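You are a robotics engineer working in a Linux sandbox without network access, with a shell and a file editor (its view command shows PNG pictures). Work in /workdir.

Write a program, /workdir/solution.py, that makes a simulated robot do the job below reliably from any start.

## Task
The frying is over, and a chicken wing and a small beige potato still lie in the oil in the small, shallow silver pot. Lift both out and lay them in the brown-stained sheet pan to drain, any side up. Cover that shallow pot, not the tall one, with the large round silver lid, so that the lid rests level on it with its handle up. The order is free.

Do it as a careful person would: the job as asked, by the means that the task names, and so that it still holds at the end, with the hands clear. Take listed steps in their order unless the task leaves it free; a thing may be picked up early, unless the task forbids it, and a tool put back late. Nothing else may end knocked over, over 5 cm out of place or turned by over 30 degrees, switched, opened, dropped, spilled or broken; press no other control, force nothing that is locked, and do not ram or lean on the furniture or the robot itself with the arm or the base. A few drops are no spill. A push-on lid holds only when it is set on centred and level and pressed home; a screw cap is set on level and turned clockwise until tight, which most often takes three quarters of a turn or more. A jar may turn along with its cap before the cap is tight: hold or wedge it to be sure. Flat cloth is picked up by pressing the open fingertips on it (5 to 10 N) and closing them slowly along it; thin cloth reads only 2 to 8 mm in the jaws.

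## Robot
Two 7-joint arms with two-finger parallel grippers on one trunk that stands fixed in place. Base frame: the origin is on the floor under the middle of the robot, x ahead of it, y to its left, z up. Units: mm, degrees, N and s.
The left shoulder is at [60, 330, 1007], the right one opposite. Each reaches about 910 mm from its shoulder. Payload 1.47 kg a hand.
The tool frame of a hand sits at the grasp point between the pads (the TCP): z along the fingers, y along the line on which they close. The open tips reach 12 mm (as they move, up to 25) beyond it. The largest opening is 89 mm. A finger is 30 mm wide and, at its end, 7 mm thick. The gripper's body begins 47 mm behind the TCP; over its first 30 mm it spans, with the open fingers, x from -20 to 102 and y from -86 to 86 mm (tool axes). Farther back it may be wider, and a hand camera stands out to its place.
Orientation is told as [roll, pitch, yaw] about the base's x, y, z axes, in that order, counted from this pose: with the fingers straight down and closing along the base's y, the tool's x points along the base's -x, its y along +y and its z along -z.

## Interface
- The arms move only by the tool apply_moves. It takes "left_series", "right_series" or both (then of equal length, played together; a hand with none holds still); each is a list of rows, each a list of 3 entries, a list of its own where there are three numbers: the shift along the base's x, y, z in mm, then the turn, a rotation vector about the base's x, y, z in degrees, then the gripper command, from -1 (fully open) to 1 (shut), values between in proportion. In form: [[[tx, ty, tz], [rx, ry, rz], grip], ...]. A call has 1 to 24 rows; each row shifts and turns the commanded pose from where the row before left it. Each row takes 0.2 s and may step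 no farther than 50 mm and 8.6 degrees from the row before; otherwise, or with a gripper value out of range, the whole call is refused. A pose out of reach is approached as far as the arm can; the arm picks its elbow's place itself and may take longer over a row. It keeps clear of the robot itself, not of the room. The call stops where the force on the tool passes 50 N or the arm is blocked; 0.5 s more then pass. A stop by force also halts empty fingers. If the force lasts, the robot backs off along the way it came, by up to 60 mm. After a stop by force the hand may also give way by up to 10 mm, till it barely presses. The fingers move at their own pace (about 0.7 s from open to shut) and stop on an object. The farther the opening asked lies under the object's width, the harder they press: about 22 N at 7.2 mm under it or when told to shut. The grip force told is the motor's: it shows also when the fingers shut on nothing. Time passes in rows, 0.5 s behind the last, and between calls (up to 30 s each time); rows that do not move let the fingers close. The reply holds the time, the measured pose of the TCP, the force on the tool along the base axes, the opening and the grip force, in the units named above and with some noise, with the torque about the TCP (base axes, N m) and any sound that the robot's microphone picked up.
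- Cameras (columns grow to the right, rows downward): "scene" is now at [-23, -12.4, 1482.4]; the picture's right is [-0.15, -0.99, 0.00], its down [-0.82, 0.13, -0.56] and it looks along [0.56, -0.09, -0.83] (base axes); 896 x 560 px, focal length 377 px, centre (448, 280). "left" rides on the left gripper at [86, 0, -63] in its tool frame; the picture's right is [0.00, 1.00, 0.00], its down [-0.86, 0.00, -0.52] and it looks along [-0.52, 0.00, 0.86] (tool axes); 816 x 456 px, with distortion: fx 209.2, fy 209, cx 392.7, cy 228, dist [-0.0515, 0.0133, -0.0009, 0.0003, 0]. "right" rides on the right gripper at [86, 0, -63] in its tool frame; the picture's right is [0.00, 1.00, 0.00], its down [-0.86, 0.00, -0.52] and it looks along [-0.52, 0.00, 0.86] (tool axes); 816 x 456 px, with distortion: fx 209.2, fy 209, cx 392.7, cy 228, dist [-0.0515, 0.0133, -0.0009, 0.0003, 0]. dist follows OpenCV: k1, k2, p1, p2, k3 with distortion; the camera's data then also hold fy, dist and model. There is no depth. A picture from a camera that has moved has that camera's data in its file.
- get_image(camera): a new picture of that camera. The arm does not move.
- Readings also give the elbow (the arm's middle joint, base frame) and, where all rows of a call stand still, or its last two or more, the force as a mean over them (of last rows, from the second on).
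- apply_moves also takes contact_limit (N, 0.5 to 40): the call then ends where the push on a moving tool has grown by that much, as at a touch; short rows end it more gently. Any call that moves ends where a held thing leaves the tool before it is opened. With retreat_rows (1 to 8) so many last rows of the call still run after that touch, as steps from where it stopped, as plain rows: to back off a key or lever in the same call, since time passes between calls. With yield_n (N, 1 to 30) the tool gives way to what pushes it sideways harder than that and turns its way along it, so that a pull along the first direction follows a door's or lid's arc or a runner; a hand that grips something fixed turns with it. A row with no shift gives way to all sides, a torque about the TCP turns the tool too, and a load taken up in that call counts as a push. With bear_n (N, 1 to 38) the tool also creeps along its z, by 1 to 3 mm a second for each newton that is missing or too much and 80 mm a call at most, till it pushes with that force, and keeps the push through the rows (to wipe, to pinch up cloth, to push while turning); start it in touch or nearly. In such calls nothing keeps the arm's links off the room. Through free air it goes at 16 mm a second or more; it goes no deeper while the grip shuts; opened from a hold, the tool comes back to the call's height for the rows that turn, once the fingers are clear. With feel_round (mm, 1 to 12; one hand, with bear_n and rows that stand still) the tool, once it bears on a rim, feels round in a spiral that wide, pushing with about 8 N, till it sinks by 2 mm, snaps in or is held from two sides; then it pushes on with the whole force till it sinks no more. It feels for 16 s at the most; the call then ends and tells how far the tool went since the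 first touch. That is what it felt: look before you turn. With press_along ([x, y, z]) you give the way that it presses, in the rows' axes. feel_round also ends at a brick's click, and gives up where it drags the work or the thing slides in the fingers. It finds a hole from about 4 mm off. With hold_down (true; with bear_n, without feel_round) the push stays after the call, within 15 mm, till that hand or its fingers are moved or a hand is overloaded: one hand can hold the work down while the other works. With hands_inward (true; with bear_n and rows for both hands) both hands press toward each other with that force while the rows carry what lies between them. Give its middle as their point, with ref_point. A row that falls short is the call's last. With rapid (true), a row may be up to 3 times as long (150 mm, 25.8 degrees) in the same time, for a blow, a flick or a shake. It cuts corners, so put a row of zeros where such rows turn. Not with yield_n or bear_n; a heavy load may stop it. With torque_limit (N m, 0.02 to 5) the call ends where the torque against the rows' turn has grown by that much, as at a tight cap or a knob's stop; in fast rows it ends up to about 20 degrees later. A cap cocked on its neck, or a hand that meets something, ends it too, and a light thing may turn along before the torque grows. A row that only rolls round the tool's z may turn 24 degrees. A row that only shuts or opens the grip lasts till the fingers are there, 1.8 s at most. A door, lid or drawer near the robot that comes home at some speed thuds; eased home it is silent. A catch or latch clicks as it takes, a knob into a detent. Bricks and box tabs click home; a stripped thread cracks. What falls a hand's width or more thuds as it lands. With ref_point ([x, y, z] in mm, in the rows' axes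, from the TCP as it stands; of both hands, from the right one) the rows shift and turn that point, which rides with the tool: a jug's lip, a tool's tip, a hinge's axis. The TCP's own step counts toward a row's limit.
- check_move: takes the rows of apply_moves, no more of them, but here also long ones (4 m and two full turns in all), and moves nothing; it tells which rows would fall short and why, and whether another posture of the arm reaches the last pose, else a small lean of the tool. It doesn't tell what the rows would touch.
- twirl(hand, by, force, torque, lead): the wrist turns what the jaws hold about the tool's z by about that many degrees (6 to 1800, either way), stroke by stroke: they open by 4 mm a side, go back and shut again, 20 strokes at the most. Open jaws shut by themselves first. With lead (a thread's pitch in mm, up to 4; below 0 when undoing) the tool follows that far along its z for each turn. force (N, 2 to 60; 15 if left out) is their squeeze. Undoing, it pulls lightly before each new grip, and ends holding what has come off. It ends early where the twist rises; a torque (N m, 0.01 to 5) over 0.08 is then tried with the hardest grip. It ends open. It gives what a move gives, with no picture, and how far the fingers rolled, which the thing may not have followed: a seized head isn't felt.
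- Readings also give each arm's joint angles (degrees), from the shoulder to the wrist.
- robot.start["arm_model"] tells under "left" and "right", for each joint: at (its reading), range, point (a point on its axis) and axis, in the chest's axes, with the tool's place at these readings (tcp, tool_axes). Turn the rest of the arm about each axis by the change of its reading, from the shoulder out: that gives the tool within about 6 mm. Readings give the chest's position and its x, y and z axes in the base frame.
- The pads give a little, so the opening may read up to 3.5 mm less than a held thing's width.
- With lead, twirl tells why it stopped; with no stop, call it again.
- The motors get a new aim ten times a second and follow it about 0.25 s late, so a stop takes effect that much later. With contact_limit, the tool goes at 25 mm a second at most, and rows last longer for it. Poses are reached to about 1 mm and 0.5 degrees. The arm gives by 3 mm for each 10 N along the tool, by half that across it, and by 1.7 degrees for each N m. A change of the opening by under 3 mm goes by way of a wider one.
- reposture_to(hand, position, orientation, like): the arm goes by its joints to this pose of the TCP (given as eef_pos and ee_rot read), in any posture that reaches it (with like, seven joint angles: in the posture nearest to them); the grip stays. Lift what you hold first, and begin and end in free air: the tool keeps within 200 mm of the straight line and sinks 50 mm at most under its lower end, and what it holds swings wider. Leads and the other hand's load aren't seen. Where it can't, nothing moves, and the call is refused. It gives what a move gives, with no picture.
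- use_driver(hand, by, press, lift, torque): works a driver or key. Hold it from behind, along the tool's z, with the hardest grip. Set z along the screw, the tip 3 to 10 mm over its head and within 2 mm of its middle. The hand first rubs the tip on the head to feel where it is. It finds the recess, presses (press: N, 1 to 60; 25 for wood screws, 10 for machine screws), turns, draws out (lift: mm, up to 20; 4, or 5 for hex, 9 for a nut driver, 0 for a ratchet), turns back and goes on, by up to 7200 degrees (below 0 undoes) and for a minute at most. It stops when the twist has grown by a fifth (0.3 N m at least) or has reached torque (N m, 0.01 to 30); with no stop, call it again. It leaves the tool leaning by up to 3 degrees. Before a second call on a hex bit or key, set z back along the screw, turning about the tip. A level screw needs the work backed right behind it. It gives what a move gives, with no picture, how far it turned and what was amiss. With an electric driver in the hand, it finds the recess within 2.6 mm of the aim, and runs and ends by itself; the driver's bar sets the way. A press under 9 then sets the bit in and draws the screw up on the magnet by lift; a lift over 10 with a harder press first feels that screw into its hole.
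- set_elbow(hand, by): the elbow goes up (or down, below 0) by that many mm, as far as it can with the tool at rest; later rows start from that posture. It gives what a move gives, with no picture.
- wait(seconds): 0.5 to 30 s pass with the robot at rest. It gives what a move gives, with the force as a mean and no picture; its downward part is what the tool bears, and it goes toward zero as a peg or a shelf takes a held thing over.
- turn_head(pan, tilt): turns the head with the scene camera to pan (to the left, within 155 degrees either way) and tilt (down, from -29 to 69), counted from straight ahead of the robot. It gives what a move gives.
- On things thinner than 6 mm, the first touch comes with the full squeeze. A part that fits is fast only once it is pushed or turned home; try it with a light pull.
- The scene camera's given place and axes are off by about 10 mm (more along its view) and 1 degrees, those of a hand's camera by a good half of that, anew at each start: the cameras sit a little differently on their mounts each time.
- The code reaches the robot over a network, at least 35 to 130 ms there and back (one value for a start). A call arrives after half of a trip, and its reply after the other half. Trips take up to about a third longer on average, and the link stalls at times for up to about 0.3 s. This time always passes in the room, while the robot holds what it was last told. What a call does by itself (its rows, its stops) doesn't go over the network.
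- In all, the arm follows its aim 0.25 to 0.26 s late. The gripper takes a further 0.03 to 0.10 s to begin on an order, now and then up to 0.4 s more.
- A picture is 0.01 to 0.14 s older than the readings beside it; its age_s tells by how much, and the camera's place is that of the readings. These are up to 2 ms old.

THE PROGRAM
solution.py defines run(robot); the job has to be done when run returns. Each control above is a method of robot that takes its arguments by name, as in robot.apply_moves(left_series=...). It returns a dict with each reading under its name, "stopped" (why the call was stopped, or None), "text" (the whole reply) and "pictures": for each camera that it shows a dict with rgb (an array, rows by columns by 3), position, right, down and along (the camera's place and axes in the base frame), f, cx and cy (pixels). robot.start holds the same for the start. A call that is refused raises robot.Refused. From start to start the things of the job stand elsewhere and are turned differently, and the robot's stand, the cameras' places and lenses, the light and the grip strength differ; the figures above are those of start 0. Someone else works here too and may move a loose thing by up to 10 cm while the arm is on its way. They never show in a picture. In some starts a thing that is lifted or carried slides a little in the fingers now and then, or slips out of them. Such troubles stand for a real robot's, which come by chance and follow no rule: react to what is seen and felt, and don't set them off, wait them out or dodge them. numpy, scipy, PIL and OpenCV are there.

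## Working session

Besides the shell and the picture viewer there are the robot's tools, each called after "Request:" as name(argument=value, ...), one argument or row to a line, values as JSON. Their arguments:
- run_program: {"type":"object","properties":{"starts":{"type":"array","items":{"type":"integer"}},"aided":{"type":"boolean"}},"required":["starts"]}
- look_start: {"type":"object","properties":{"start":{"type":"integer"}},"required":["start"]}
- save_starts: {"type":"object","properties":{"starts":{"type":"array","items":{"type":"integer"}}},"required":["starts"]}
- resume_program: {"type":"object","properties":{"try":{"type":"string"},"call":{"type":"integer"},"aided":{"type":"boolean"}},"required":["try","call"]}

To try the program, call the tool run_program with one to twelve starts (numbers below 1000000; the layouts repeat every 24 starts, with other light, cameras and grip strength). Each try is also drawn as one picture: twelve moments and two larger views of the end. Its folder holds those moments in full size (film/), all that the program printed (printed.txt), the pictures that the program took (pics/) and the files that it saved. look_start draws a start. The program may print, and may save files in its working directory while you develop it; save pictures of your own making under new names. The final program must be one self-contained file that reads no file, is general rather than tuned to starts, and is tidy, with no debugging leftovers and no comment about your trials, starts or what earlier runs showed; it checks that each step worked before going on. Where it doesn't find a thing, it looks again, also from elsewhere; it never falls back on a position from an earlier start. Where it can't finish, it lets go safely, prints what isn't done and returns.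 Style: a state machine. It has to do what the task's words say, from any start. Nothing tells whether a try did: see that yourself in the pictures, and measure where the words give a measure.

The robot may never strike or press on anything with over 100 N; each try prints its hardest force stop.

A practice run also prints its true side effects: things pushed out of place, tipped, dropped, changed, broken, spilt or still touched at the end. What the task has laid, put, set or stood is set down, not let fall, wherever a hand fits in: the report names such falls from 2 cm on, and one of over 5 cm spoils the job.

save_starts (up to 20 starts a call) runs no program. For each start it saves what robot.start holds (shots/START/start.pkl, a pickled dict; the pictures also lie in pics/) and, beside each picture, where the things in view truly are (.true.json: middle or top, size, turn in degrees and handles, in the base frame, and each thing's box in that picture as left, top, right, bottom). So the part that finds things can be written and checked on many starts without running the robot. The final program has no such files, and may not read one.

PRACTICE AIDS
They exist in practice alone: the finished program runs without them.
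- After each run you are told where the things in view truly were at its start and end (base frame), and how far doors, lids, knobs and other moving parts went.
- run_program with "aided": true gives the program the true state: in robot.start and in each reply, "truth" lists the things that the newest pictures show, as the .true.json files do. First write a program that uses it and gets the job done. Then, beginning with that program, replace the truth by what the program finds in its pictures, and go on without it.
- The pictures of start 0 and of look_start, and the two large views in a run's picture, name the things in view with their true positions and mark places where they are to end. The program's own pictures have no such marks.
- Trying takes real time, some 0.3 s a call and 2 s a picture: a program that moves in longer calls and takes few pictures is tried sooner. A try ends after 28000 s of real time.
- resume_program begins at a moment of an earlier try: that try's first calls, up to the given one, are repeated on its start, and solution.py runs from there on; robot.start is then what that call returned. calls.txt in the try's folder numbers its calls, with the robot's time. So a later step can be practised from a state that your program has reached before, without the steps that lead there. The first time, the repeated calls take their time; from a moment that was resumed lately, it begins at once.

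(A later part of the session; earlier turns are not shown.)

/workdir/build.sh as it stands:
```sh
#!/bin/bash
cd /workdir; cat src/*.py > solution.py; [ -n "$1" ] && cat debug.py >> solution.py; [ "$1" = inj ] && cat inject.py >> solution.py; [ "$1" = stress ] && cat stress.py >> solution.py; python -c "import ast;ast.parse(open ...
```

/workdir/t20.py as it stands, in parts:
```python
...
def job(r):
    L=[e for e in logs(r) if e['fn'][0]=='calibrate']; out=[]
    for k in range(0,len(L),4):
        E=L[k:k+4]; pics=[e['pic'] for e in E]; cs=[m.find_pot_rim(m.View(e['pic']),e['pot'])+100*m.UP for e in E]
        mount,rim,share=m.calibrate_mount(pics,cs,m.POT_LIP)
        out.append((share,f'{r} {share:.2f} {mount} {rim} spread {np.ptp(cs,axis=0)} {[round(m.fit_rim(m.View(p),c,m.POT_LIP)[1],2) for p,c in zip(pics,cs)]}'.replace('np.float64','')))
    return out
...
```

```bash
cd /workdir && for s in 0 1 4 7 62 21; do echo "== $s $(grep -v '^track' runs/038_start$s/stress.txt | sed 's/  */ /g; s/\.0*\([] ,]\)/\1/g; s/array//; s/np.float64//' | head -40 | tr '\n' '|')"; done
```

```text
== 0 ML (([-1, 1, -1]), (0.1)) 0.95|pi t 0|sag0 co t 0|sag0 co t 0|sag0 drop at 135 -> [722, -453, 874] d 118 tilt 10 pot moved 0.0|ML (([ 0, 1, -1]), (10.0)) 0.73|ML (([-1, 1, -1]), (10.5)) 0.94|pi t 10|fl t 1|ML (([-1, 1, -1]), (0.1)) 0.95|pi t 0|sag2 co t 1|sag4 co t 0|sag2 co t 0|
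== 1 ML (([-0, -2, -0]), (0.1)) 0.95|pi t 0|sag1 co t 0|sag2 co t 0|sag1 drop at 125 -> [754, -350, 874] d 120 tilt 9 pot moved 1.0|ML (([ 0, -0, -0]), (8.9)) 0.70|ML (([-1, 1, -0]), (9.6)) 0.94|pi t 9|fl t 1|ML (([-0, -0, 0]), (0.1)) 0.93|pi t 0|sag0 co t 0|sag2 co t 0|sag1 co t 0|
== 4 ML (([-0, -1, 1]), (0.3)) 0.95|pi t 0|sag0 co t 1|sag0 co t 0|sag0 drop at 130 -> [731, 431, 874] d 119 tilt 9 pot moved 1.0|ML (([0, 1, 0]), (8.9)) 0.72|ML (([-1, 0, 1]), (9.3)) 0.95|pi t 9|fl t 1|ML (([ 0, -1, 1]), (0.3)) 0.95|pi t 0|sag18 co t 0|sag29 co t 0|sag35 drop at 250 -> [605, 432, 831] d 245 tilt 23 pot moved 1.0|ML (([ 0, -0, 1]), (23.0)) 0.93|pi t 23|ML (([ 0, -0, 0]), (21.5)) 0.80|ML (([ 0, -0, 1]), (21.3)) 0.96|pi t 22|fl t 1|ML (([ 0, -1, 1]), (0.1)) 0.95|pi t 0|sag0 co t 1|sag4 co t 2|sag11 co t 1|
== 7 ML (([ 1, 0, -0]), (0.4)) 0.91|pi t 0|sag1 co t 0|sag1 co t 0|sag1 drop at 150 -> [565, -355, 819] d 299 tilt 20 pot moved 1.0|ML None 0.51|ML (([ 1, 0, -0]), (19.3)) 0.92|pi t 19|fl t 1|ML (([ 0, 1, -0]), (0.3)) 0.93|pi t 0|sag0 co t 1|sag2 co t 0|sag1 drop at 60 -> [741, -538, 875] d 46 tilt 0 pot moved 1.0|ML (([-0, 1, -1]), (0.6)) 0.95|pi t 0|sag0 co t 0|
== 62 ML (([-1, 0, -1]), (0.2)) 0.90|pi t 0|sag1 co t 0|sag1 co t 6|sag20 drop at 320 -> [683, -71, 788] d 316 tilt 5 pot moved 1.0|ML (([-0, 1, -0]), (5.3)) 0.93|pi t 6|fl t 0|ML (([-0, 0, -1]), (0.0)) 0.95|pi t 0|sag1 co t 3|sag8 co t 3|sag8 drop at 130 -> [801, -70, 830] d 246 tilt 24 pot moved 1.0|ML (([-1, 1, -1]), (23.6)) 0.97|ML (([-0, 1, -1]), (23.8)) 0.92|pi t 29|fl t 26|ML (([-0, 0, -1]), (0.0)) 0.93|pi t 0|sag2 co t 2|sag6 co t 2|sag4 co t 2|
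== 21 ML (([-2, -1, -2]), (0.4)) 0.97|pi t 0|sag1 co t 0|sag2 co t 0|sag2 drop at 100 -> [777, -362, 875] d 95 tilt 0 pot moved 2.0|ML (([-1, -1, -1]), (0.5)) 0.89|pi t 0|sag1 co t 0|
```

```bash
cd /workdir && ./build.sh && wc solution.py && cat src/f_job.py
```

```text
1613 solution.py
 1613  8723 75700 solution.py
# ---------------------------------------------------------------------------- the workplace

FOOD = ("potato", "wing")

# Distances of the pot from the shoulder, and how far it may be drawn from its place for a while.
NEAREST_TO_DRAW, FARTHEST_TO_EMPTY, FARTHEST_TO_COVER = 695.0, 812.0, 856.0
LONGEST_DRAW = 120.0
LID_LIFT = 30.0


@dataclass
class HeldLid:
    """The lid's foot point in the tool frame, the hand's lean, and where it can be put back."""
    foot: np.ndarray
    direction: float
    lean: float
    origin: np.ndarray


@dataclass
class Sighting:
    """A head picture of the open pot, where it shows the pot, and where the pot really stood."""
    view: View
    seen: np.ndarray
    pot: np.ndarray


class Workplace:
    """What is known about the things, and the looks and moves that the states have in common."""

    def __init__(self, robot):
        self.robot = robot
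        self.hand = self.white = None
        self.pot = self.pan = self.lid = self.lid_home = None
        self.in_pot, self.in_pan = {}, {}
        self.lost = set()
        self.held = self.last_held_at = None
        self.sighting = self.doubted = None

    @property
    def rim_height(self):
        return self.pot[2] + POT_HEIGHT

    @property
    def missing(self):
        return [name for name in FOOD if name not in self.in_pan and name not in self.lost]

    @property
    def lid_is_on_pot(self):
        return flat_distance(self.lid, self.pot) < LID_RADIUS

    # ------------------------------------------------------------------ searching

    def head_view(self):
        return View(self.robot.get_image(camera="scene")["pictures"]["scene"])

    def head_views(self):
        """Head pictures: as it stands, then turned to either side, then straight ahead."""
        yield self.head_view()
        for pan in (-35.0, 35.0, 0.0):
            self.robot.turn_head(pan=pan, tilt=50.0)
            yield self.head_view()

    def high_views(self):
        """Pictures from the empty hand, high above the work, starting at the pot and going round."""
        if self.held:
            return
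        for aside in (0.0, 45.0, -45.0):
            self.hand.stand_high(self.hand.bearing_to(self.pot) + aside)
            yield self.hand.look()
        self.stand_over_pot()

    def stand_over_pot(self):
        self.hand.stand_high(self.hand.bearing_to(self.pot))

    def search(self, name, finder):
        """Search the whole work surface with the head, and failing that with the hand."""
        middle = at_height([500.0, 0.0], self.pot[2])
        for view in chain(self.head_views(), self.high_views()):
            found = finder(view, middle, 850)
            if found is not None:
                return found
        raise Trouble(f"the {name} is not in sight")

    def search_pot(self):
        heights = self.pot[2] + NEAR_HEIGHTS
        found = self.search("pot", lambda view, *area: find_pot(view, *area, heights))
        self.pot = at_height(found, self.pot[2])

    def search_pan(self):
        self.pan = self.search("pan", lambda view, *area: find_pan(view, white_point([view.picture]), *area))

    # ------------------------------------------------------------------ looking closely

    def note_pot(self, view):
        """Update the pot's place from a close view; returns how far off it was, or None."""
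        found = measure_rim(view, self.pot, 140, POT_LIP, POT_HEIGHT)
        if found is None or abs(found[2] - self.pot[2]) > 12:
            return None
        moved, self.pot = flat_distance(found, self.pot), at_height(found, self.pot[2])
        return moved

    def note_pan(self, view):
        """Update the pan's place from a view; returns how far off it was, or None."""
        found = find_pan(view, self.white, self.pan.centre, 150)
        if found is None:
            return None
        travel, self.pan = found.centre - self.pan.centre, found
        self.in_pan = {name: piece.shifted(travel) for name, piece in self.in_pan.items()}
        return np.linalg.norm(travel)

    def look_into_pot(self, aside):
        """A picture down into the pot, wherever it stands now."""
        self.hand.rise_to(self.rim_height + 35)
        for _ in range(4):
            view = self.hand.look_at(self.pot + POT_HEIGHT * UP, 142 + abs(aside), 34 + 0.25 * abs(aside), aside)
            moved = self.note_pot(view)
            if moved is None:
                self.stand_over_pot()
                self.search_pot()
            elif moved < 25:
                return view
        raise Trouble("the pot cannot be measured")

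    def look_from_above(self, target, distance, aside=0.0):
        """A picture of a place on the work surface, at a slant if it is far away."""
        hand = self.hand
        hand.rise_to(self.rim_height + 50)
        lean = np.interp(hand.distance_to(target), [400, 700, 950], [18, 31, 42])
        return hand.look_at(target, distance, lean, aside, aside)

    def food_in_pot(self, view):
        pieces = find_food(view, self.white, self.pot + POT_FLOOR * UP, POT_RADIUS,
                           lambda points: flat_distance(points, self.pot) < POT_INNER + 4)
        return {name: piece for name, piece in pieces.items() if name not in self.lost}

    def food_in_pan(self, view):
        return find_food(view, self.white, self.pan.centre + PAN_FLOOR * UP, 280,
                         lambda points: self.pan.margin(points) > 8)

    def food_near(self, name, place, half, distance):
        """Look for a piece on the work surface round a place."""
        place = at_height(place, self.pot[2])
        pieces = find_food(self.look_from_above(place, distance), self.white, place, half,
                           lambda points: flat_distance(points, self.pot) > POT_RADIUS)
        return pieces.get(name)

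    def still_there(self, piece):
        """Whether a last look from just above shows the piece, and its pot, where they were.

        The fingers may hide a piece; one that was doubted and then found unmoved is not doubted again.
        """
        view = self.hand.look()
        found_unmoved = self.doubted is not None and flat_distance(self.doubted, piece.core) < 9
        pot_moved = piece.name in self.in_pot and (self.note_pot(view) or 0) > 6
        seen = find_food(view, self.white, piece.core - FOOD_RADIUS * UP, 90,
                         lambda points: flat_distance(points, piece.core) < 90).get(piece.name)
        seen_in_place = seen is not None and flat_distance(seen.core, piece.core) < 9
        there = not pot_moved and (seen_in_place or found_unmoved)
        self.doubted = None if there else piece.core
        return there

    def head_on_pot(self, pot):
        self.robot.turn_head(pan=0.5 * bearing(pot), tilt=52.0)
        return self.head_view()

    def track_pot(self, radius, height):
        """Update the pot's place from one of its edges; returns how far it went since the head sighted it."""
        old = self.sighting
        travel = rim_travel(old.view, self.head_on_pot(old.pot), old.seen + height * UP, radius)
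        if travel is not None:
            self.pot = old.pot + travel
        return flat_distance(self.pot, old.pot)

    def where_lid_fell(self):
        """A guess: under the place where it was last held or, near the pot, slid some way off that."""
        distance = flat_distance(self.last_held_at, self.pot)
        distance = max(distance, min(distance + 90, LID_RADIUS + POT_RADIUS))
        return self.pot + distance * heading(bearing(self.last_held_at - self.pot)) + 50 * UP

    def locate_lid(self):
        """Measure the lid from above; returns its tilt and the direction of its handle."""
        hand = self.hand
        for _ in range(4):
            if self.lid is None:
                self.lid = self.search("lid", find_lid)
            hand.rise_to(self.rim_height + 90)
            lean = np.interp(hand.distance_to(self.lid), [350, 800], [8, 33])
            views = [hand.look_at(self.lid, 290, lean, ahead=0.1)]
            hand.move(hand.position + 100 * heading(hand.bearing_to(self.lid) + 90.0))
            views.append(hand.look())
            before, (self.lid, tilt) = self.lid, measure_lid(views, self.lid, self.pot)
            if self.lid is not None and flat_distance(before, self.lid) < 45:
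                if self.lid_home is None:
                    self.lid_home = at_height(self.lid, self.pot[2])
                return tilt, lid_bar_bearing(views[0].levelled(self.lid, tilt), self.lid)
        raise Trouble("the lid cannot be measured")

    def lid_sag(self):
        """How much lower the held lid's edge hangs than when it was gripped."""
        hand = self.hand
        gripped = hand.position + hand.frame @ self.held.foot + LID_PLATE * UP
        centre, tilt, _ = fit_tilted_rim([hand.look()], gripped, LEVEL, LID_RADIUS)
        return np.clip(gripped[2] - centre[2] + LID_RADIUS * np.sin(np.radians(slope(tilt))), 0, 35)

    # ------------------------------------------------------------------ choosing

    def grasp_in_pot(self, room, retreat=None):
        """The grasp in the pot with the most room, or None if that is too little."""
        pieces = self.in_pot.values()
        grasps = [plan_grasp(self.hand, piece, [p.outline for p in pieces if p is not piece], self.pot, retreat)
                  for piece in pieces]
        grasps = [grasp for grasp in grasps if grasp and grasp.clearance >= room]
        return max(grasps, key=lambda grasp: grasp.clearance, default=None)

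    def grasp_outside(self, piece):
        """The grasp of a piece outside the pot, or None."""
        obstacles = [self.pan.wall()] + [other.outline for other in self.in_pan.values() if other is not piece]
        grasp = plan_grasp(self.hand, piece, obstacles, self.pot)
        return grasp if grasp and grasp.clearance > 6 else None

    def push_in_pot(self, slants):
        """A push that makes room round a piece, at the first of these slants that fits, or None."""
        for piece in sorted(self.in_pot.values(), key=lambda piece: flat_distance(piece.core, self.pot)):
            travel = plan_shift(self.hand, piece, self.pot)
            if travel is None or np.linalg.norm(travel) < 6:
                continue
            for slant in slants:
                slanting = np.cos(np.radians(slant)) * rotation(slant * UP) @ travel
                push = plan_push(self.hand, piece, slanting, self.pot)
                if push:
                    return push
        return None

    def short_of_pot(self):
        """A place between the lid's first one, the pan and the pot, so that the work surface is under it."""
        for share in (0.25, 0.12, 0.0):
            inward = self.lid_home + share * (self.pan.centre - self.lid_home) - self.pot
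            place = self.pot + 350 * heading(bearing(inward))
            if all(flat_distance(place, piece.core) > LID_RADIUS + 70 for piece in self.in_pan.values()):
                break
        return place

    def lid_route(self, held):
        """Legs of poses that keep the lid level: low to short of the pot, up, and over the pot."""
        hand = self.hand
        radial = hand.bearing_to(self.pot)
        goal = self.pot + POT_HEIGHT * UP
        outward = tool_frame(radial, held.lean)
        goal -= np.clip(hand.overreach(goal - outward @ held.foot, outward), 0, 20) * heading(radial)
        turned = wrap(held.direction - hand.bearing_to(held.origin))
        stops = [np.r_[held.origin + LID_LIFT * UP, turned]]
        if not self.lid_is_on_pot:
            sideways = np.copysign(65, turned)
            stops += [np.r_[self.short_of_pot() + rise * UP, sideways] for rise in (40, POT_HEIGHT + 50)]
        stops.append(np.r_[goal + LID_LIFT * UP, 0.0])
        legs = []
        for start, end in zip(stops, stops[1:]):
            steps = np.linspace(start, end, 2 + int(abs(end[3] - start[3]) / 22))[1:]
            frames = [tool_frame(hand.bearing_to(step[:3]) + step[3], held.lean) for step in steps]
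            legs.append([(step[:3] - frame @ held.foot, frame) for step, frame in zip(steps, frames)])
        return legs

    def grip_on_lid(self, bar):
        """A grip that leans along the bar by as much as reaching the pot takes, and gets there."""
        hand = self.hand
        radial = hand.bearing_to(self.lid)
        handles = [(at_height(place, self.rim_height + LID_BAR), hand.bearing_to(place))
                   for place in (self.pot, self.lid)]
        options = []
        for spare in (10, -10):
            lean = max(hand.least_lean(place + spare * heading(outward), outward) for place, outward in handles)
            for direction in (bar, bar + 180):
                position, frame = plan_lid_grip(self.lid, direction, lean)
                held = HeldLid((self.lid - position) @ frame, direction, lean, self.lid)
                rank = (hand.excess_lean(position, frame) > 3, spare < 0, abs(wrap(direction - radial)))
                options.append((rank, position, frame, held))
        for _, position, frame, held in sorted(options, key=lambda option: option[0]):
            route = [(position + LID_LIFT * UP, frame), *chain(*self.lid_route(held))]
            on_pot = (route[-1][0] - LID_LIFT * UP, route[-1][1])
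            if hand.can_reach(hand.above(position, frame, position[2] + 90), (position, frame), *route, on_pot):
                return position, frame, held
        raise Trouble("no grip on the lid's handle reaches the pot")

    def grip_on_leaning_lid(self, bar, tilt):
        """A grip square to a leaning lid, for laying it flat in its first place with its bar sideways."""
        radial = self.hand.bearing_to(self.lid)
        turned = wrap(2 * (bar - radial)) / 2
        position, frame = plan_lid_grip(self.lid, radial + turned, 0.0)
        sideways = self.hand.bearing_to(self.lid_home) + np.copysign(65, turned)
        held = HeldLid((self.lid - position) @ frame, sideways, 0.0, self.lid_home)
        return self.lid + tilt @ (position - self.lid), tilt @ frame, held

    # ------------------------------------------------------------------ handling

    def close_on(self, grasp):
        """Go straight down over a piece, feel for the floor and grip; returns False if the piece has moved."""
        hand, piece = self.hand, grasp.piece
        hand.open_to(grasp.opening)
        hand.move(*hand.above(grasp.position, grasp.frame, self.rim_height + 35))
        if not self.still_there(piece):
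            return False
        upward = upward_along_pads(grasp.frame)
        for height in (30, 6):
            if hand.feel_toward(grasp.position + height * upward, 4, step=10, frame=grasp.frame):
                raise Trouble(f"the hand met something on the way to the {piece.name}")
        hand.open_to(grasp.width + 6)
        if hand.feel_toward(grasp.position - 5 * upward, 3, step=2):
            hand.move(hand.position + 2 * UP)
        hand.open_to(0)
< truncated lines 314-414 >
...fter too many attempts")
                break
            try:
                state = getattr(self, state)()
            except (Trouble, self.robot.Refused) as trouble:
                print(f"{state}: {trouble}")
                troubles[str(trouble)] += 1
                state = "recover" if troubles[str(trouble)] < self.MOST_REPEATS_OF_A_TROUBLE else "finish"
        self.finish()

    # ------------------------------------------------------------------ getting ready

    def survey(self):
        """Swing both arms out of the head's view, find the pot and choose the nearer arm."""
        for hand in self.hands:
            hand.unwind()
        for view in self.head_views():
            self.pot = find_pot(view, np.array([600.0, 0.0, 0.0]), 900, WORK_HEIGHTS)
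            if self.pot is not None:
                self.hand = min(self.hands, key=lambda hand: hand.distance_to(self.pot))
                return "calibrate"
        raise Trouble("the pot is not in sight")

    def calibrate(self):
        """See the pot's rim from four sides, to fix both its place and the hand camera's."""
        self.stand_over_pot()
        pictures, centres = [], []
        for sight in ((230, 33, 0, 60), (230, 46, -45, 0), (230, 46, 45, 0), (190, 32, 0, 0)):
            view = self.hand.look_at(self.pot + POT_HEIGHT * UP, *sight)
            found = find_pot_rim(view, self.pot)
            if found is None:
                raise Trouble("the pot is not where the head saw it")
            self.pot = found
            pictures.append(view.picture)
            centres.append(found + POT_HEIGHT * UP)
        mount, rim, share = calibrate_mount(pictures, centres, POT_LIP)
        if share < 0.6 or np.linalg.norm(mount[:3]) > 30 or np.linalg.norm(mount[3:]) > 3:
            print("calibrate: the views of the pot disagree")
            return "calibrate"
        self.hand.mount, self.white, self.pot = mount, white_point(pictures), rim - POT_HEIGHT * UP
        return "inspect_pot"

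    # ------------------------------------------------------------------ the food

    def inspect_pot(self):
        """See what lies in the pot and choose the safest way to get at it."""
        if self.pan is None:
            self.search_pan()
        for aside in (0.0, 40.0, -40.0):
            self.in_pot = self.food_in_pot(self.look_into_pot(aside))
            if self.in_pot or not self.missing:
                break
        for name in self.in_pot:
            self.in_pan.pop(name, None)
        if not self.in_pot:
            return "seek_piece" if self.missing else "return_pot"
        distance = self.hand.distance_to(self.pot)
        if distance > FARTHEST_TO_EMPTY:
            self.draw_to = FARTHEST_TO_EMPTY - 35
            return "draw_pot"
        self.grasp = self.grasp_in_pot(ROOM)
        if self.grasp:
            return "pick_piece"
        slants = (0, 25, -25, 50, -50)
        self.push = self.push_in_pot(slants[::-1] if self.visits["shift_piece"] % 3 == 2 else slants)
        if self.push:
            return "shift_piece"
        for retreat in (0, 4, 8, 12):
            self.grasp = self.grasp_in_pot(TIGHT_ROOM, retreat)
            if self.grasp and flat_distance(self.grasp.piece.core, self.pot) < 45:
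                return "pick_piece"
            if self.grasp:
                return "fetch_piece"
        nearest = max(NEAREST_TO_DRAW, self.hand.distance_to(self.pot_home) - LONGEST_DRAW)
        if distance > nearest + 20:
            self.draw_to = max(distance - 50, nearest)
            return "draw_pot"
        print("inspect_pot: the hand cannot get at the food")
        self.lost.update(self.in_pot)
        return "return_pot"

    def draw_pot(self):
        """Draw the pot nearer, because the hand cannot work in it where it stands."""
        self.drawn_from = self.pot_home
        self.slide_pot(self.hand.at_distance(self.pot_home, self.draw_to), spread=40)
        return "inspect_pot"

    def shift_piece(self):
        """Push a piece away from the wall to make room for the hand; stop if the pot comes along."""
        hand, push = self.hand, self.push
        hand.move(*hand.above(push.position, push.frame, self.rim_height + 35))
        if not self.still_there(push.piece):
            return "inspect_pot"
        hand.open_to(PUSH_OPENING)
        if hand.feel_toward(push.position + 12 * UP, 4, step=10, frame=push.frame):
            raise Trouble("the hand met something above the piece")
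        hand.feel_toward(push.position - 5 * UP, 1.5, step=2)
        way = push.travel / np.linalg.norm(push.travel)
        for place in np.linspace(hand.position, hand.position + push.travel + 3 * way, 4)[1:]:
            if hand.feel_toward(place, 9, step=4) or hand.force @ way < -2:
                break
        hand.rise_to(self.rim_height + 35, step=25)
        return "inspect_pot"

    def fetch_piece(self):
        """Take a piece at the wall by its edge, and bring it low over the floor toward the pot's middle."""
        hand = self.hand
        if self.close_on(self.grasp):
            travel = (self.pot - self.grasp.piece.core) * [0.6, 0.6, 0]
            hand.feel_toward(hand.position + travel + 2 * UP, 3, step=4)
            hand.open_to(hand.opening + 14)
            hand.rise_to(self.rim_height + 35, step=15)
        return "inspect_pot"

    def pick_piece(self):
        """Grip a piece and lift it higher than the pot."""
        hand, piece = self.hand, self.grasp.piece
        if not self.close_on(self.grasp):
            return "inspect_pot" if piece.name in self.in_pot else "check_pan"
        self.held = piece.seen_from(hand.position, hand.frame)
        self.in_pot.pop(piece.name, None)
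        self.in_pan.pop(piece.name, None)
        self.carry(hand.position + 25 * UP, step=8)
        self.carry(*hand.above(hand.position, hand.frame, self.rim_height + 75), step=20)
        return "lay_piece"

    def lay_piece(self):
        """Carry the held piece over the pan, look again, and lower it until it touches."""
        hand, held = self.hand, self.held
        for _ in range(4):
            pose = plan_lay(hand, held, self.pan, [piece.core for piece in self.in_pan.values()], self.pot)
            if pose is None:
                raise Trouble("no free place in the pan is within reach")
            position, frame = pose
            self.carry(*hand.above(position, frame, self.rim_height + 75))
            moved = self.note_pan(hand.look())
            if moved is None:
                self.search_pan()
            elif moved < 20:
                break
        self.carry(*hand.above(position, frame, position[2] + 65), step=20)
        touched = (hand.feel_toward(position + 12 * UP, 3, step=10, frame=frame)
                   or hand.feel_toward(position - 20 * UP, 2, step=2))
        if not hand.holding:
            raise Trouble(f"the {held.name} has slipped out of the fingers")
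        if not touched:
            raise Trouble("the pan is not under the hand")
        self.release()
        self.fallen.discard(held.name)
        return "check_pan"

    def check_pan(self):
        """See which pieces lie in the pan; one that fell into it is picked up again and laid down."""
        expected = [name for name in FOOD if name not in self.in_pot and name not in self.lost]
        self.in_pan = {}
        for aside in (0.0, 20.0, -20.0):
            view = self.look_from_above(self.pan.centre, 350, aside)
            if self.note_pan(view) is None:
                self.search_pan()
                continue
            self.in_pan.update(self.food_in_pan(view))
            if all(name in self.in_pan for name in expected):
                break
        for name in sorted(self.fallen.intersection(self.in_pan)):
            self.grasp = self.grasp_outside(self.in_pan[name])
            if self.grasp:
                return "pick_piece"
        if not self.covered:
            return "inspect_pot"
        return "seek_piece" if self.missing else "finish"

    def seek_piece(self):
        """Look for a piece that is neither in the pot nor in the pan, where it may have fallen."""
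        name = self.missing[0]
        places = [self.last_held_at, (self.pot + self.pan.centre) / 2, self.pot, self.pan.centre]
        for place in (place for place in places if place is not None):
            glimpse = self.food_near(name, place, 330, 350)
            piece = glimpse and self.food_near(name, glimpse.core, 110, 260)
            if not piece:
                continue
            if self.pan.margin(piece.core) > 12:
                self.in_pan[name] = piece
                return "check_pan"
            self.grasp = self.grasp_outside(piece)
            if self.grasp:
                return "pick_piece"
        print(f"seek_piece: the {name} is out of sight or reach")
        self.lost.add(name)
        return "check_pan"

    def return_pot(self):
        """Slide a pot that was drawn nearer back to its place, as far as the lid can follow."""
        hand = self.hand
        goal = hand.at_distance(self.pot_home, min(hand.distance_to(self.pot_home), FARTHEST_TO_COVER))
        if flat_distance(goal, self.pot) > 15 and self.slide_pot(goal, spread=52):
            return "inspect_pot"
        self.drawn_from = None
        return "sight_pot"

    # ------------------------------------------------------------------ the lid

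    def sight_pot(self):
        """See the pot with hand and head at once: the held lid will hide it from the hand."""
        self.stand_over_pot()
        view = self.head_on_pot(self.pot)
        seen = find_pot(self.hand.look(), self.pot, 150, [self.pot[2]])
        if seen is None or flat_distance(seen, self.pot) > 12:
            return "inspect_pot"
        seen = find_pot(view, self.pot, 100, self.pot[2] + NEAR_HEIGHTS)
        if seen is None:
            raise Trouble("the head does not see the pot")
        self.sighting = Sighting(view, seen, self.pot)
        return "pick_lid"

    def pick_lid(self):
        """Feel for the lid's plate with the bar between the fingers, grip the bar and lift."""
        hand = self.hand
        tilt, bar = self.locate_lid()
        leaning, upward = slope(tilt) > MOST_LID_SLOPE, tilt[:, 2]
        position, frame, held = self.grip_on_leaning_lid(bar, tilt) if leaning else self.grip_on_lid(bar)
        hand.open_to(45)
        hand.move(*hand.above(position + 90 * upward, frame, position[2] + 90))
        seen = measure_level_lid(hand.look().levelled(self.lid, tilt), self.lid)
        if seen is not None and flat_distance(seen, self.lid) > 10:
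            self.lid = seen
            return "pick_lid"
        if not leaning and not self.lid_is_on_pot and self.track_pot(POT_LIP, POT_HEIGHT) > 8:
            return "inspect_pot"
        if (hand.feel_toward(position + 5 * upward, 4, step=10, frame=frame)
                or not hand.feel_toward(position - 12 * upward, 2.5, step=2)):
            raise Trouble("the lid's plate is not where it was seen")
        hand.move(hand.position + 4.5 * upward)
        hand.open_to(0)
        if not 3 < hand.opening < 15:
            raise Trouble("the fingers missed the lid's handle")
        self.held = held
        self.covered, self.lid_moved = False, True
        self.carry(hand.position + LID_LIFT * UP, step=6)
        return "flatten_lid" if leaning else "cover_pot"

    def flatten_lid(self):
        """Lay down a lid that was leaning, to take it afresh with a grip that reaches the pot."""
        self.put_back_lid()
        return "pick_lid"

    def cover_pot(self):
        """Carry the lid to the pot, higher by as much as it has slid in the fingers, and set it on."""
        hand = self.hand
        for *via, (position, frame) in self.lid_route(self.held):
            higher = self.lid_sag() * UP
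            self.carry(position + higher, frame, step=25, via=[(place + higher, axes) for place, axes in via])
        position = position - LID_LIFT * UP
        touched = (hand.feel_toward(position + 8 * UP, 5, step=5)
                   or hand.feel_toward(position - 15 * UP, 4.5, step=2))
        if not touched or not hand.holding:
            raise Trouble("the lid did not come to rest on the pot")
        self.lid = self.pot + POT_HEIGHT * UP
        self.release()
        return "check_lid"

    def check_lid(self):
        """See that the lid lies level at the height of the pot's rim, with the pot right under it."""
        rim = self.pot + POT_HEIGHT * UP
        self.lid = measure_level_lid(self.look_from_above(rim, 300), rim)
        if self.lid is None or abs(self.lid[2] - self.rim_height) > 12:
            print("check_lid: the lid does not lie level on the pot")
            self.lid = self.where_lid_fell()
            return "pick_lid"
        self.stand_over_pot()
        self.hand.unwind()
        self.track_pot(POT_BASE, 2.0)
        self.stand_over_pot()
        if flat_distance(self.pot, self.lid) > 14:
            print("check_lid: the lid lies off the pot's middle")
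            return "pick_lid"
        self.covered = True
        return "check_pan"

    # ------------------------------------------------------------------ trouble and the end

    def recover(self):
        """Back off after a failed step and go on from what the hand and the cameras now tell."""
        hand = self.hand
        if self.white is None:
            return "survey"
        hand.rest()
        if self.held and hand.holding:
            if isinstance(self.held, Piece):
                hand.rise_to(self.rim_height + 75, step=20)
                return "lay_piece"
            hand.move(hand.position + 25 * UP, step=8)
            self.put_back_lid()
            return "sight_pot"
        dropped, self.held = self.held, None
        if hand.shut:
            hand.open_to(max(hand.opening + 15, 45))
        hand.rise_to(self.rim_height + 60, step=20)
        if isinstance(dropped, Piece):
            self.fallen.add(dropped.name)
        if self.lid_moved and not self.covered:
            return "check_lid"
        return "check_pan" if dropped or self.covered else "inspect_pot"

    def finish(self):
        """Set down whatever is still held, take the hand away and tell what is left undone."""
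        hand = self.hand
        try:
            if self.held and hand.holding:
                hand.feel_toward(at_height(hand.position, self.pot[2]), 4, step=4)
                self.release()
            if hand:
                hand.stand_high(hand.bearing_to(hand.position if self.pot is None else self.pot))
        except (Trouble, self.robot.Refused) as trouble:
            print(f"finish: the hand could not be taken clear: {trouble}")
        undone = [f"the {name} is not in the pan" for name in FOOD if name not in self.in_pan]
        if not self.covered:
            undone.append("the pot is not covered")
        print("not done: " + "; ".join(undone) if undone else "done")


def run(robot):
    Job(robot).run()
```

```bash
cd /workdir && sed -n 310,420p src/f_job.py
```

```text
        hand.open_to(0)
        if hand.opening < 12:
            raise Trouble(f"the fingers missed the {piece.name}")
        return True

    def carry(self, position, frame=None, step=30.0, via=()):
        """Move with something in the fingers, and make sure that it still is."""
        try:
            self.hand.move(position, frame, step, via)
        finally:
            self.last_held_at = self.hand.position
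        if not self.hand.holding:
            raise Trouble("the load has slipped out of the fingers")

    def release(self):
        """Open gently and draw the fingers up."""
        hand = self.hand
        hand.open_to(hand.opening + 12)
        hand.open_to(hand.opening + 14)
        self.held, self.last_held_at = None, hand.position
        hand.move(hand.position + 45 * upward_along_pads(hand.frame), step=12)

    def put_back_lid(self):
        """Set the held lid down flat, away from the pot."""
        hand, held = self.hand, self.held
        frame = tool_frame(held.direction, held.lean)
        position = held.origin - frame @ held.foot
        self.carry(at_height(position, max(hand.position[2], position[2] + LID_LIFT)), frame, step=22)
        hand.feel_toward(position - 15 * UP, 4.5, step=4)
        self.lid = held.origin
        self.release()

    def slide_pot(self, goal, spread):
        """Straddle the near rim, clear of the handles, and slide the pot toward a place.

        The stroke runs within `spread` degrees of the arm's line; returns False where none would help.
        """
        hand = self.hand
        view = self.look_from_above(self.pot + POT_HEIGHT * UP, 220)
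        if self.note_pot(view) is None:
            raise Trouble("the pot is not where it was")
        lines = hand.bearing_to(self.pot) + np.arange(-spread, spread + 1.0)
        lines = lines[np.abs(wrap(2 * (lines - pot_handle_bearing(view, self.pot)))) > 2 * 35]
        line, travel = max(zip(lines, heading(lines) @ (goal - self.pot)), key=lambda stroke: abs(stroke[1]))
        if abs(travel) < 8:
            return False
        opening, slack = 28.0, 9.0 * np.sign(travel)
        start = self.pot + (POT_HEIGHT - 10) * UP - (POT_RADIUS - 3) * heading(line)
        end = start + (travel + slack) * heading(line)
        lean = hand.least_lean(max(start, end, key=hand.distance_to) + 15 * UP, line)
        frame = tool_frame(line, lean, line + 90)
        to_tcp = frame[:, 2] * (10 / -frame[2, 2] - finger_tip(opening))
        start, end = start + to_tcp, end + to_tcp
        hand.open_to(opening)
        hand.move(start - 50 * frame[:, 2], frame)
        if hand.feel_toward(start, 4, step=5):
            raise Trouble("the fingers met the pot's rim")
        if hand.feel_toward(end, 20, step=4):
            raise Trouble("the pot does not slide")
        self.pot = self.pot + travel * heading(line)
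        hand.move(hand.position - slack * heading(line), step=5)
        hand.move(hand.position - 55 * frame[:, 2], step=12)
        return True


# ---------------------------------------------------------------------------- the state machine

class Job(Workplace):
    """Each state is a method that returns the name of the next state.

    survey > calibrate > inspect_pot > pick_piece > lay_piece > check_pan > inspect_pot > ...
    ... > return_pot > sight_pot > pick_lid > cover_pot > check_lid > check_pan > finish

    draw_pot, shift_piece and fetch_piece make room for the hand, seek_piece and flatten_lid deal
    with what has fallen, and any step that fails leads to recover.
    """

    MOST_VISITS = {"survey": 3, "calibrate": 6, "inspect_pot": 60, "draw_pot": 8, "shift_piece": 18,
                   "fetch_piece": 12, "pick_piece": 16, "lay_piece": 16, "check_pan": 24, "seek_piece": 8,
                   "return_pot": 10, "sight_pot": 10, "pick_lid": 16, "flatten_lid": 6, "cover_pot": 10,
                   "check_lid": 12, "recover": 20}
    MOST_REPEATS_OF_A_TROUBLE = 5

    def __init__(self, robot):
        super().__init__(robot)
        self.hands = [Hand(robot, side) for side in ("left", "right")]
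        self.grasp = self.push = None
        self.drawn_from = self.draw_to = None
        self.fallen = set()
        self.lid_moved = self.covered = False
        self.visits = Counter()

    @property
    def pot_home(self):
        return self.pot if self.drawn_from is None else self.drawn_from

    def run(self):
        state, troubles = "survey", Counter()
        while state != "finish":
            self.visits[state] += 1
            if self.visits[state] > self.MOST_VISITS[state]:
                print(f"{state}: given up after too many attempts")
                break
            try:
                state = getattr(self, state)()
            except (Trouble, self.robot.Refused) as trouble:
                print(f"{state}: {trouble}")
                troubles[str(trouble)] += 1
                state = "recover" if troubles[str(trouble)] < self.MOST_REPEATS_OF_A_TROUBLE else "finish"
        self.finish()
```

```bash
cd /workdir && cat src/d_hand.py; ls runs | tail -20; cat ld.py; cat lidtest.py
```

```text
# ---------------------------------------------------------------------------- the hand

FULL_OPENING = 88.7
WRIST_REACH = 638.0
CAMERA_PLACE = np.array([86.0, 0.0, -63.0])
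CAMERA_ALONG, CAMERA_UPWARD = np.array([-0.517, 0.0, 0.856]), np.array([0.856, 0.0, 0.517])
STRAIGHT_DOWN = np.diag([1.0, -1.0, -1.0])
ZERO_ANGLES = np.diag([-1.0, 1.0, -1.0])


class Trouble(Exception):
    """A step did not go as planned."""


def tool_frame(direction, lean, yaw=None):
    """Tool axes with the fingers leaning toward `direction` and the camera facing `yaw`."""
    yaw = direction if yaw is None else yaw
    return rotation(-lean * heading(direction + 90.0)) @ rotation(yaw * UP) @ STRAIGHT_DOWN


def upward_along_pads(frame):
    """The way up that keeps between the fingers whatever lies between them."""
    return UP - frame[2, 1] * frame[:, 1]


def finger_tip(opening):
    """How far the tips reach beyond the TCP; they advance as the fingers close."""
    return np.sqrt(55.0 ** 2 - (opening / 2 - 9.0) ** 2) - 30.0


def box_points(*spans):
    """Points on the faces of a box."""
    ticks = [np.linspace(low, high, 2 + int((high - low) / 8)) for low, high in spans]
    points = np.stack(np.meshgrid(*ticks), -1).reshape(-1, 3)
    return points[np.isclose(points[..., None], spans).any((1, 2))]


def hand_points(opening):
    """Points on the surface of the gripper and its camera, in the tool frame."""
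    tip, half = finger_tip(opening), opening / 2
    knuckle = [np.interp(opening, [0, 56, 89], path) for path in ([53, 78, 88], [-38, -52, -67])]
    links = np.vstack([np.linspace([half + 14, tip - 42], knuckle, 8),
                       np.linspace(knuckle, [50, knuckle[1] - 28], 6)])
    finger = np.vstack([box_points((-15, 15), (half, half + 7), (tip - 40, tip)),
                        box_points((-8, 8), (half + 7, half + 14), (tip - 40, tip - 12)),
                        [(x, y, z) for x in (-8, 8) for y, z in links]])
    section = heading(np.arange(0.0, 360.0, 12.0))
    section = np.sign(section) * np.abs(section) ** 0.55
    body = [section * [np.interp(back, [47, 77, 150], [22, 28, 39]), 52, 0] - back * UP
            for back in range(47, 190, 8)]
    camera = box_points((-14, 14), (-14, 14), (-28, 0)) @ [CAMERA_UPWARD, [0, 1, 0], CAMERA_ALONG]
    return np.vstack([finger, finger * [1, -1, 1], *body, camera + CAMERA_PLACE,
                      box_points((-64, -32), (-20, 20), (-124, -80))])


class Hand:
    """One arm. Its paths circle the shoulder and never turn the wrist through its limit."""

    def __init__(self, robot, side):
        self.robot, self.side = robot, side
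        self.reading = robot.start
        model = robot.start["arm_model"][side]
        self.shoulder = np.array(robot.start["chest position"]) + model["point"][0]
        self.base_sense = np.sign(model["axis"][0][2])
        self.grip = -1.0
        self.mount = np.zeros(6)

    @property
    def position(self):
        return np.array(self.reading[f"{self.side}_eef_pos"], float)

    @property
    def frame(self):
        angles = self.reading[f"{self.side}_ee_rot"]
        return Rotation.from_euler("xyz", angles, degrees=True).as_matrix() @ ZERO_ANGLES

    @property
    def opening(self):
        return self.reading[f"{self.side}_gripper_width"]

    @property
    def force(self):
        return np.array(self.reading[f"{self.side}_contact_force"], float)

    @property
    def shut(self):
        return self.grip == 1

    @property
    def holding(self):
        return self.shut and self.opening > 2.5

    @property
    def flipped(self):
        angles = self.reading[f"{self.side}_joint angles"]
        return abs(angles[4]) > 110 or angles[5] < -5

    # ------------------------------------------------------------------ reach

    def bearing_to(self, point):
        return bearing(point - self.shoulder)

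    def distance_to(self, point):
        return flat_distance(point, self.shoulder)

    def at_distance(self, point, distance):
        """The point moved along its line from the shoulder."""
        return at_height(self.shoulder + distance * heading(self.bearing_to(point)), point[2])

    def overreach(self, position, frame):
        """By how much poses lie beyond the arm's reach; negative where they are within it."""
        fingers = frame[..., 2]
        flange = position - 247.0 * fingers - self.shoulder
        along = np.sum(flange * fingers, -1)
        aside = np.sqrt(np.maximum(np.sum(flange ** 2, -1) - along ** 2, 0.0))
        return np.hypot(along, aside - 76.0) - WRIST_REACH

    def excess_lean(self, position, frame):
        """Degrees by which the fingers point outward too far; beyond that the wrist may flip over."""
        offset = (position - self.shoulder)[..., :2]
        radius = np.linalg.norm(offset, axis=-1)
        outward = np.degrees(np.arcsin(np.sum(frame[..., :2, 2] * offset, -1) / radius))
        allowed = np.interp(radius, [330, 560, 720, 840, 900], [8, 17, 27, 44, 60])
        return outward - allowed - 0.12 * (position[..., 2] - self.shoulder[2] + 217)

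    def suits(self, position, frame):
        return (self.overreach(position, frame) < 0) & (self.excess_lean(position, frame) < 0)

    def least_lean(self, position, direction):
        """Smallest lean of the fingers toward a direction that brings the TCP to a place."""
        leans = (lean for lean in range(60) if self.overreach(position, tool_frame(direction, lean)) < 0)
        return next(leans, 60)

    def above(self, position, frame, z):
        """The pose raised to a height, leaning outward by as much more as the reach there takes."""
        position = at_height(position, z)
        frames = rotation(-np.arange(0.0, 25.0)[:, None] * heading(self.bearing_to(position) + 90.0)) @ frame
        return position, frames[np.argmin(np.maximum(self.overreach(position, frames), 0))]

    # ------------------------------------------------------------------ paths

    def to_polar(self, position, frame):
        """A pose as distance, bearing and height from the shoulder, swing of the fingers and twist."""
        angle = self.bearing_to(position)
        local = rotation(-angle * UP) @ frame
        swing = np.cross(-UP, local[:, 2])
        swing *= np.degrees(np.arccos(np.clip(-local[2, 2], -1, 1))) / max(np.linalg.norm(swing), 1e-9)
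        twist = bearing(rotation(-swing) @ local[:, 0])
        return np.array([self.distance_to(position), angle, position[2], *swing[:2], twist])

    def from_polar(self, polar):
        radius, angle, z, swing_x, swing_y, twist = polar
        frame = rotation(angle * UP) @ rotation([swing_x, swing_y, 0]) @ rotation(twist * UP) @ STRAIGHT_DOWN
        return at_height(self.shoulder + radius * heading(angle), z), frame

    def rows(self, start, end, step):
        """Rows from one pose (position, frame) to another."""
        count = 1
        while True:
            poses = [self.from_polar(p) for p in np.linspace(self.to_polar(*start), self.to_polar(*end), count + 1)]
            rows = [(b[0] - a[0], turn_between(a[1], b[1])) for a, b in zip(poses, poses[1:])]
            excess = max(max(np.linalg.norm(shift) / step, np.linalg.norm(turn) / 8.0) for shift, turn in rows)
            if excess <= 1:
                return [[shift.tolist(), turn.tolist(), self.grip] for shift, turn in rows]
            count = int(np.ceil(count * excess))

    def rows_through(self, poses, step):
        """Rows from the hand's pose through these poses in turn."""
        poses = [(self.position, self.frame), *poses]
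        return [row for start, end in zip(poses, poses[1:]) for row in self.rows(start, end, step)]

    def still_row(self):
        return [[0.0, 0.0, 0.0], [0.0, 0.0, 0.0], self.grip]

    def can_reach(self, *poses):
        """Whether the arm can pass through these poses in turn."""
        rows = self.rows_through(poses, 45.0)
        groups = np.array_split(np.arange(len(rows)), min(len(rows), 24))
        long_rows = []
        for group in groups:
            turn = np.eye(3)
            for index in group:
                turn = rotation(rows[index][1]) @ turn
            shift = np.sum([rows[index][0] for index in group], 0)
            long_rows.append([shift.tolist(), turn_between(np.eye(3), turn).tolist(), self.grip])
        reply = self.robot.check_move(**{f"{self.side}_series": long_rows})
        return f"{self.side} hand would fall short" not in reply

    # ------------------------------------------------------------------ moving

    def play(self, rows, **options):
        """Play rows; returns why they were stopped, or None."""
        for first in range(0, len(rows), 24):
            self.reading = self.robot.apply_moves(**{f"{self.side}_series": rows[first:first + 24]}, **options)
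            if self.reading["stopped"]:
                return self.reading["stopped"]
        return None

    def move(self, position, frame=None, step=45.0, via=()):
        """Move through free air."""
        frame = self.frame if frame is None else frame
        stopped = self.play(self.rows_through([*via, (position, frame)], step) + [self.still_row()])
        if stopped:
            raise Trouble(f"the move was stopped: {stopped}")
        if np.linalg.norm(self.position - position) > 15:
            raise Trouble("the move fell short")

    def feel_toward(self, position, force, step, frame=None):
        """Move until something is touched; returns whether it was."""
        frame = self.frame if frame is None else frame
        return bool(self.play(self.rows_through([(position, frame)], step), contact_limit=force))

    def rest(self):
        """Stand still for a moment, for fresh readings."""
        self.play([self.still_row()] * 3)

    def rise_to(self, z, step=45.0):
        if self.position[2] < z - 2:
            self.move(*self.above(self.position, self.frame, z), step=step)

    def open_to(self, opening):
        grip = float(np.clip(1 - 2 * opening / FULL_OPENING, -1, 1))
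        if grip != self.grip:
            self.grip = grip
            self.play([self.still_row()])

    def stand_high(self, direction):
        """Hold the hand above everything on the work surface, its camera looking this way."""
        top = self.park_pose()[0][2]
        self.open_to(FULL_OPENING)
        self.rise_to(top - 200)
        if self.flipped:
            self.unwind()
        for angle in (self.bearing_to(self.position), direction):
            self.move(at_height(self.shoulder + 450 * heading(angle), top), tool_frame(angle, 35))

    def park_pose(self):
        angle = 75.0 if self.side == "left" else -75.0
        return self.shoulder + 330 * heading(angle) + 230 * UP, tool_frame(angle, 0)

    def unwind(self):
        """Swing out to the side, high over everything, into an elbow-up posture."""
        position, frame = self.park_pose()
        self.rise_to(position[2])
        angles = Rotation.from_matrix(frame @ ZERO_ANGLES).as_euler("xyz", degrees=True)
        like = [self.base_sense * self.bearing_to(position), -19.0, 0.0, 90.0, 0.0, 109.0, 0.0]
        self.reading = self.robot.reposture_to(hand=self.side, position=position.tolist(),
                                               orientation=angles.tolist(), like=like)

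    # ------------------------------------------------------------------ looking

    def look(self):
        return View(self.robot.get_image(camera=self.side)["pictures"][self.side], self.mount)

    def look_at(self, target, distance, lean, aside=0.0, twist=0.0, ahead=0.2):
        """Picture of a point from a distance; `ahead` moves it up the picture, off the fingers."""
        radial = self.bearing_to(target)
        outward = heading(radial)
        sight = tool_frame(radial + aside, lean, radial + twist) @ (CAMERA_ALONG + ahead * CAMERA_UPWARD)
        camera = target - distance * sight
        camera += outward * max(0.0, 400.0 - (camera - self.shoulder) @ outward)
        for change in sorted(range(-15, 11), key=abs):
            frame = tool_frame(radial + aside, lean + change, radial + twist)
            position = camera - frame @ CAMERA_PLACE
            if self.suits(position, frame):
                break
        else:
            frame = tool_frame(radial + aside, lean, radial + twist)
            position = camera - frame @ CAMERA_PLACE
            for _ in range(3):
                position -= outward * max(0.0, self.overreach(position, frame))
        self.open_to(FULL_OPENING)
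        self.move(position, frame)
        return self.look()


035_start18
035_start4
035_start8
036_start0
036_start1
036_start14
036_start21
036_start4
036_start7
037_start0
037_start14
037_start18
037_start38
037_start62
038_start0
038_start1
038_start21
038_start4
038_start62
038_start7
import pickle,cv2,glob,numpy as np
def logs(run):
    L=pickle.load(open(glob.glob(f'runs/{run}/log.pkl')[0],'rb'))
    for e in L: e['pic']['rgb']=cv2.imdecode(e['pic']['rgb'],1)
    return L
if __name__=='__main__':
    import sys; from mont import mont
    L=logs(sys.argv[1])
    if len(sys.argv)==2: print([(e['call'],e['fn'][0]) for e in L])
    else:
        ims=[]
        for e in L:
            if str(e['call']) in sys.argv[2:]: im=e['pic']['rgb'].copy(); cv2.putText(im,f"{e['call']} {e['fn'][0]}",(5,20),0,.7,(0,255,0),2); ims.append(cv2.resize(im,(612,342),interpolation=cv2.INTER_AREA))
        mont(ims,min(3,len(ims)),'v.png')


DROPS={}
def inject(job,spy):
    out=open('stress.txt','w'); _OUT.append(out); _SPY.append(spy)
    def log(*a): _print(*a,file=out,flush=True)
    def skip():
        if job.pan is None: job.search_pan()
        job.look_into_pot(0.0); job.lost={'potato','wing'}
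        return 'return_pot'
    job.inspect_pot=skip
    ml=cv2.matchTemplate
    def mt(f,p,m):
        s=ml(f,p,m); n=s/np.sum(p**2); i=np.unravel_index(n.argmax(),n.shape); log('track',_seq[-1],f'{n.max():.2f}',np.array(i)*2-150); return s
    cv2.matchTemplate=mt
    todo=list(DROPS.get(tuple(np.round(spy.T['lid'][0][:2]/4).astype(int)),DROPS.get(None,[]))); carry=job.carry; cnt=Counter(); full={}
    see=spy.see
    def see2(d):
        see(d)
        for t in d.get('truth') or []:
            if 'lid' in t['name']: full.update(t)
    spy.see=see2
    def c(position,frame=None,step=30.0,via=()):
        h=job.hand; frame=h.frame if frame is None else frame
        if _seq[-1]=='cover_pot' and flat_distance(position,job.pot)<60 and flat_distance(h.position,job.pot)>200 and todo:
            d=todo.pop(0); rows=h.rows_through([*via,(position,frame)],step); p=h.position
            for k,r in enumerate(rows):
                p=p+r[0]
                if flat_distance(p,job.pot)<d: break
            h.play(rows[:k+1]); h.open_to(40); h.rest(); h.open_to(0); job.last_held_at=h.position; h.look()
            log('drop at',d,'->',full['centre'],'d',flat_distance(full['centre'],job.pot).round(),'tilt',full['tilt'],'pot moved',flat_distance(spy.T['pot'][0],job.pot).round()); raise Trouble('(injected slip)')
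        carry(position,frame,step,via)
        log(_seq[-1][:2],'t',full['tilt'])
    job.carry=c
_k=lambda x,y:tuple(np.round(np.array([x,y])/4).astype(int))
_ml=measure_lid; _ls=Workplace.lid_sag
def measure_lid(views,around,pot):
    rec=[]; global fit_tilted_rim; ft=fit_tilted_rim
    def g(*a): r=ft(*a); rec.append(r); return r
    fit_tilted_rim=g; f,t=_ml(views,around,pot); fit_tilted_rim=ft; T=_SPY[0].T['lid'][0]
    _print('ML',None if f is None else ((f+22.5*t[:,2]-T).round(),round(slope(t),1)),f'{max(r[2] for r in rec):.2f}',file=_OUT[0],flush=True); return f,t
def _sag(self): s=_ls(self); _print(f'sag{s:.0f}',end=' ',file=_OUT[0]); return s
Workplace.lid_sag=_sag; _SPY=[]; _OUT=[]
```

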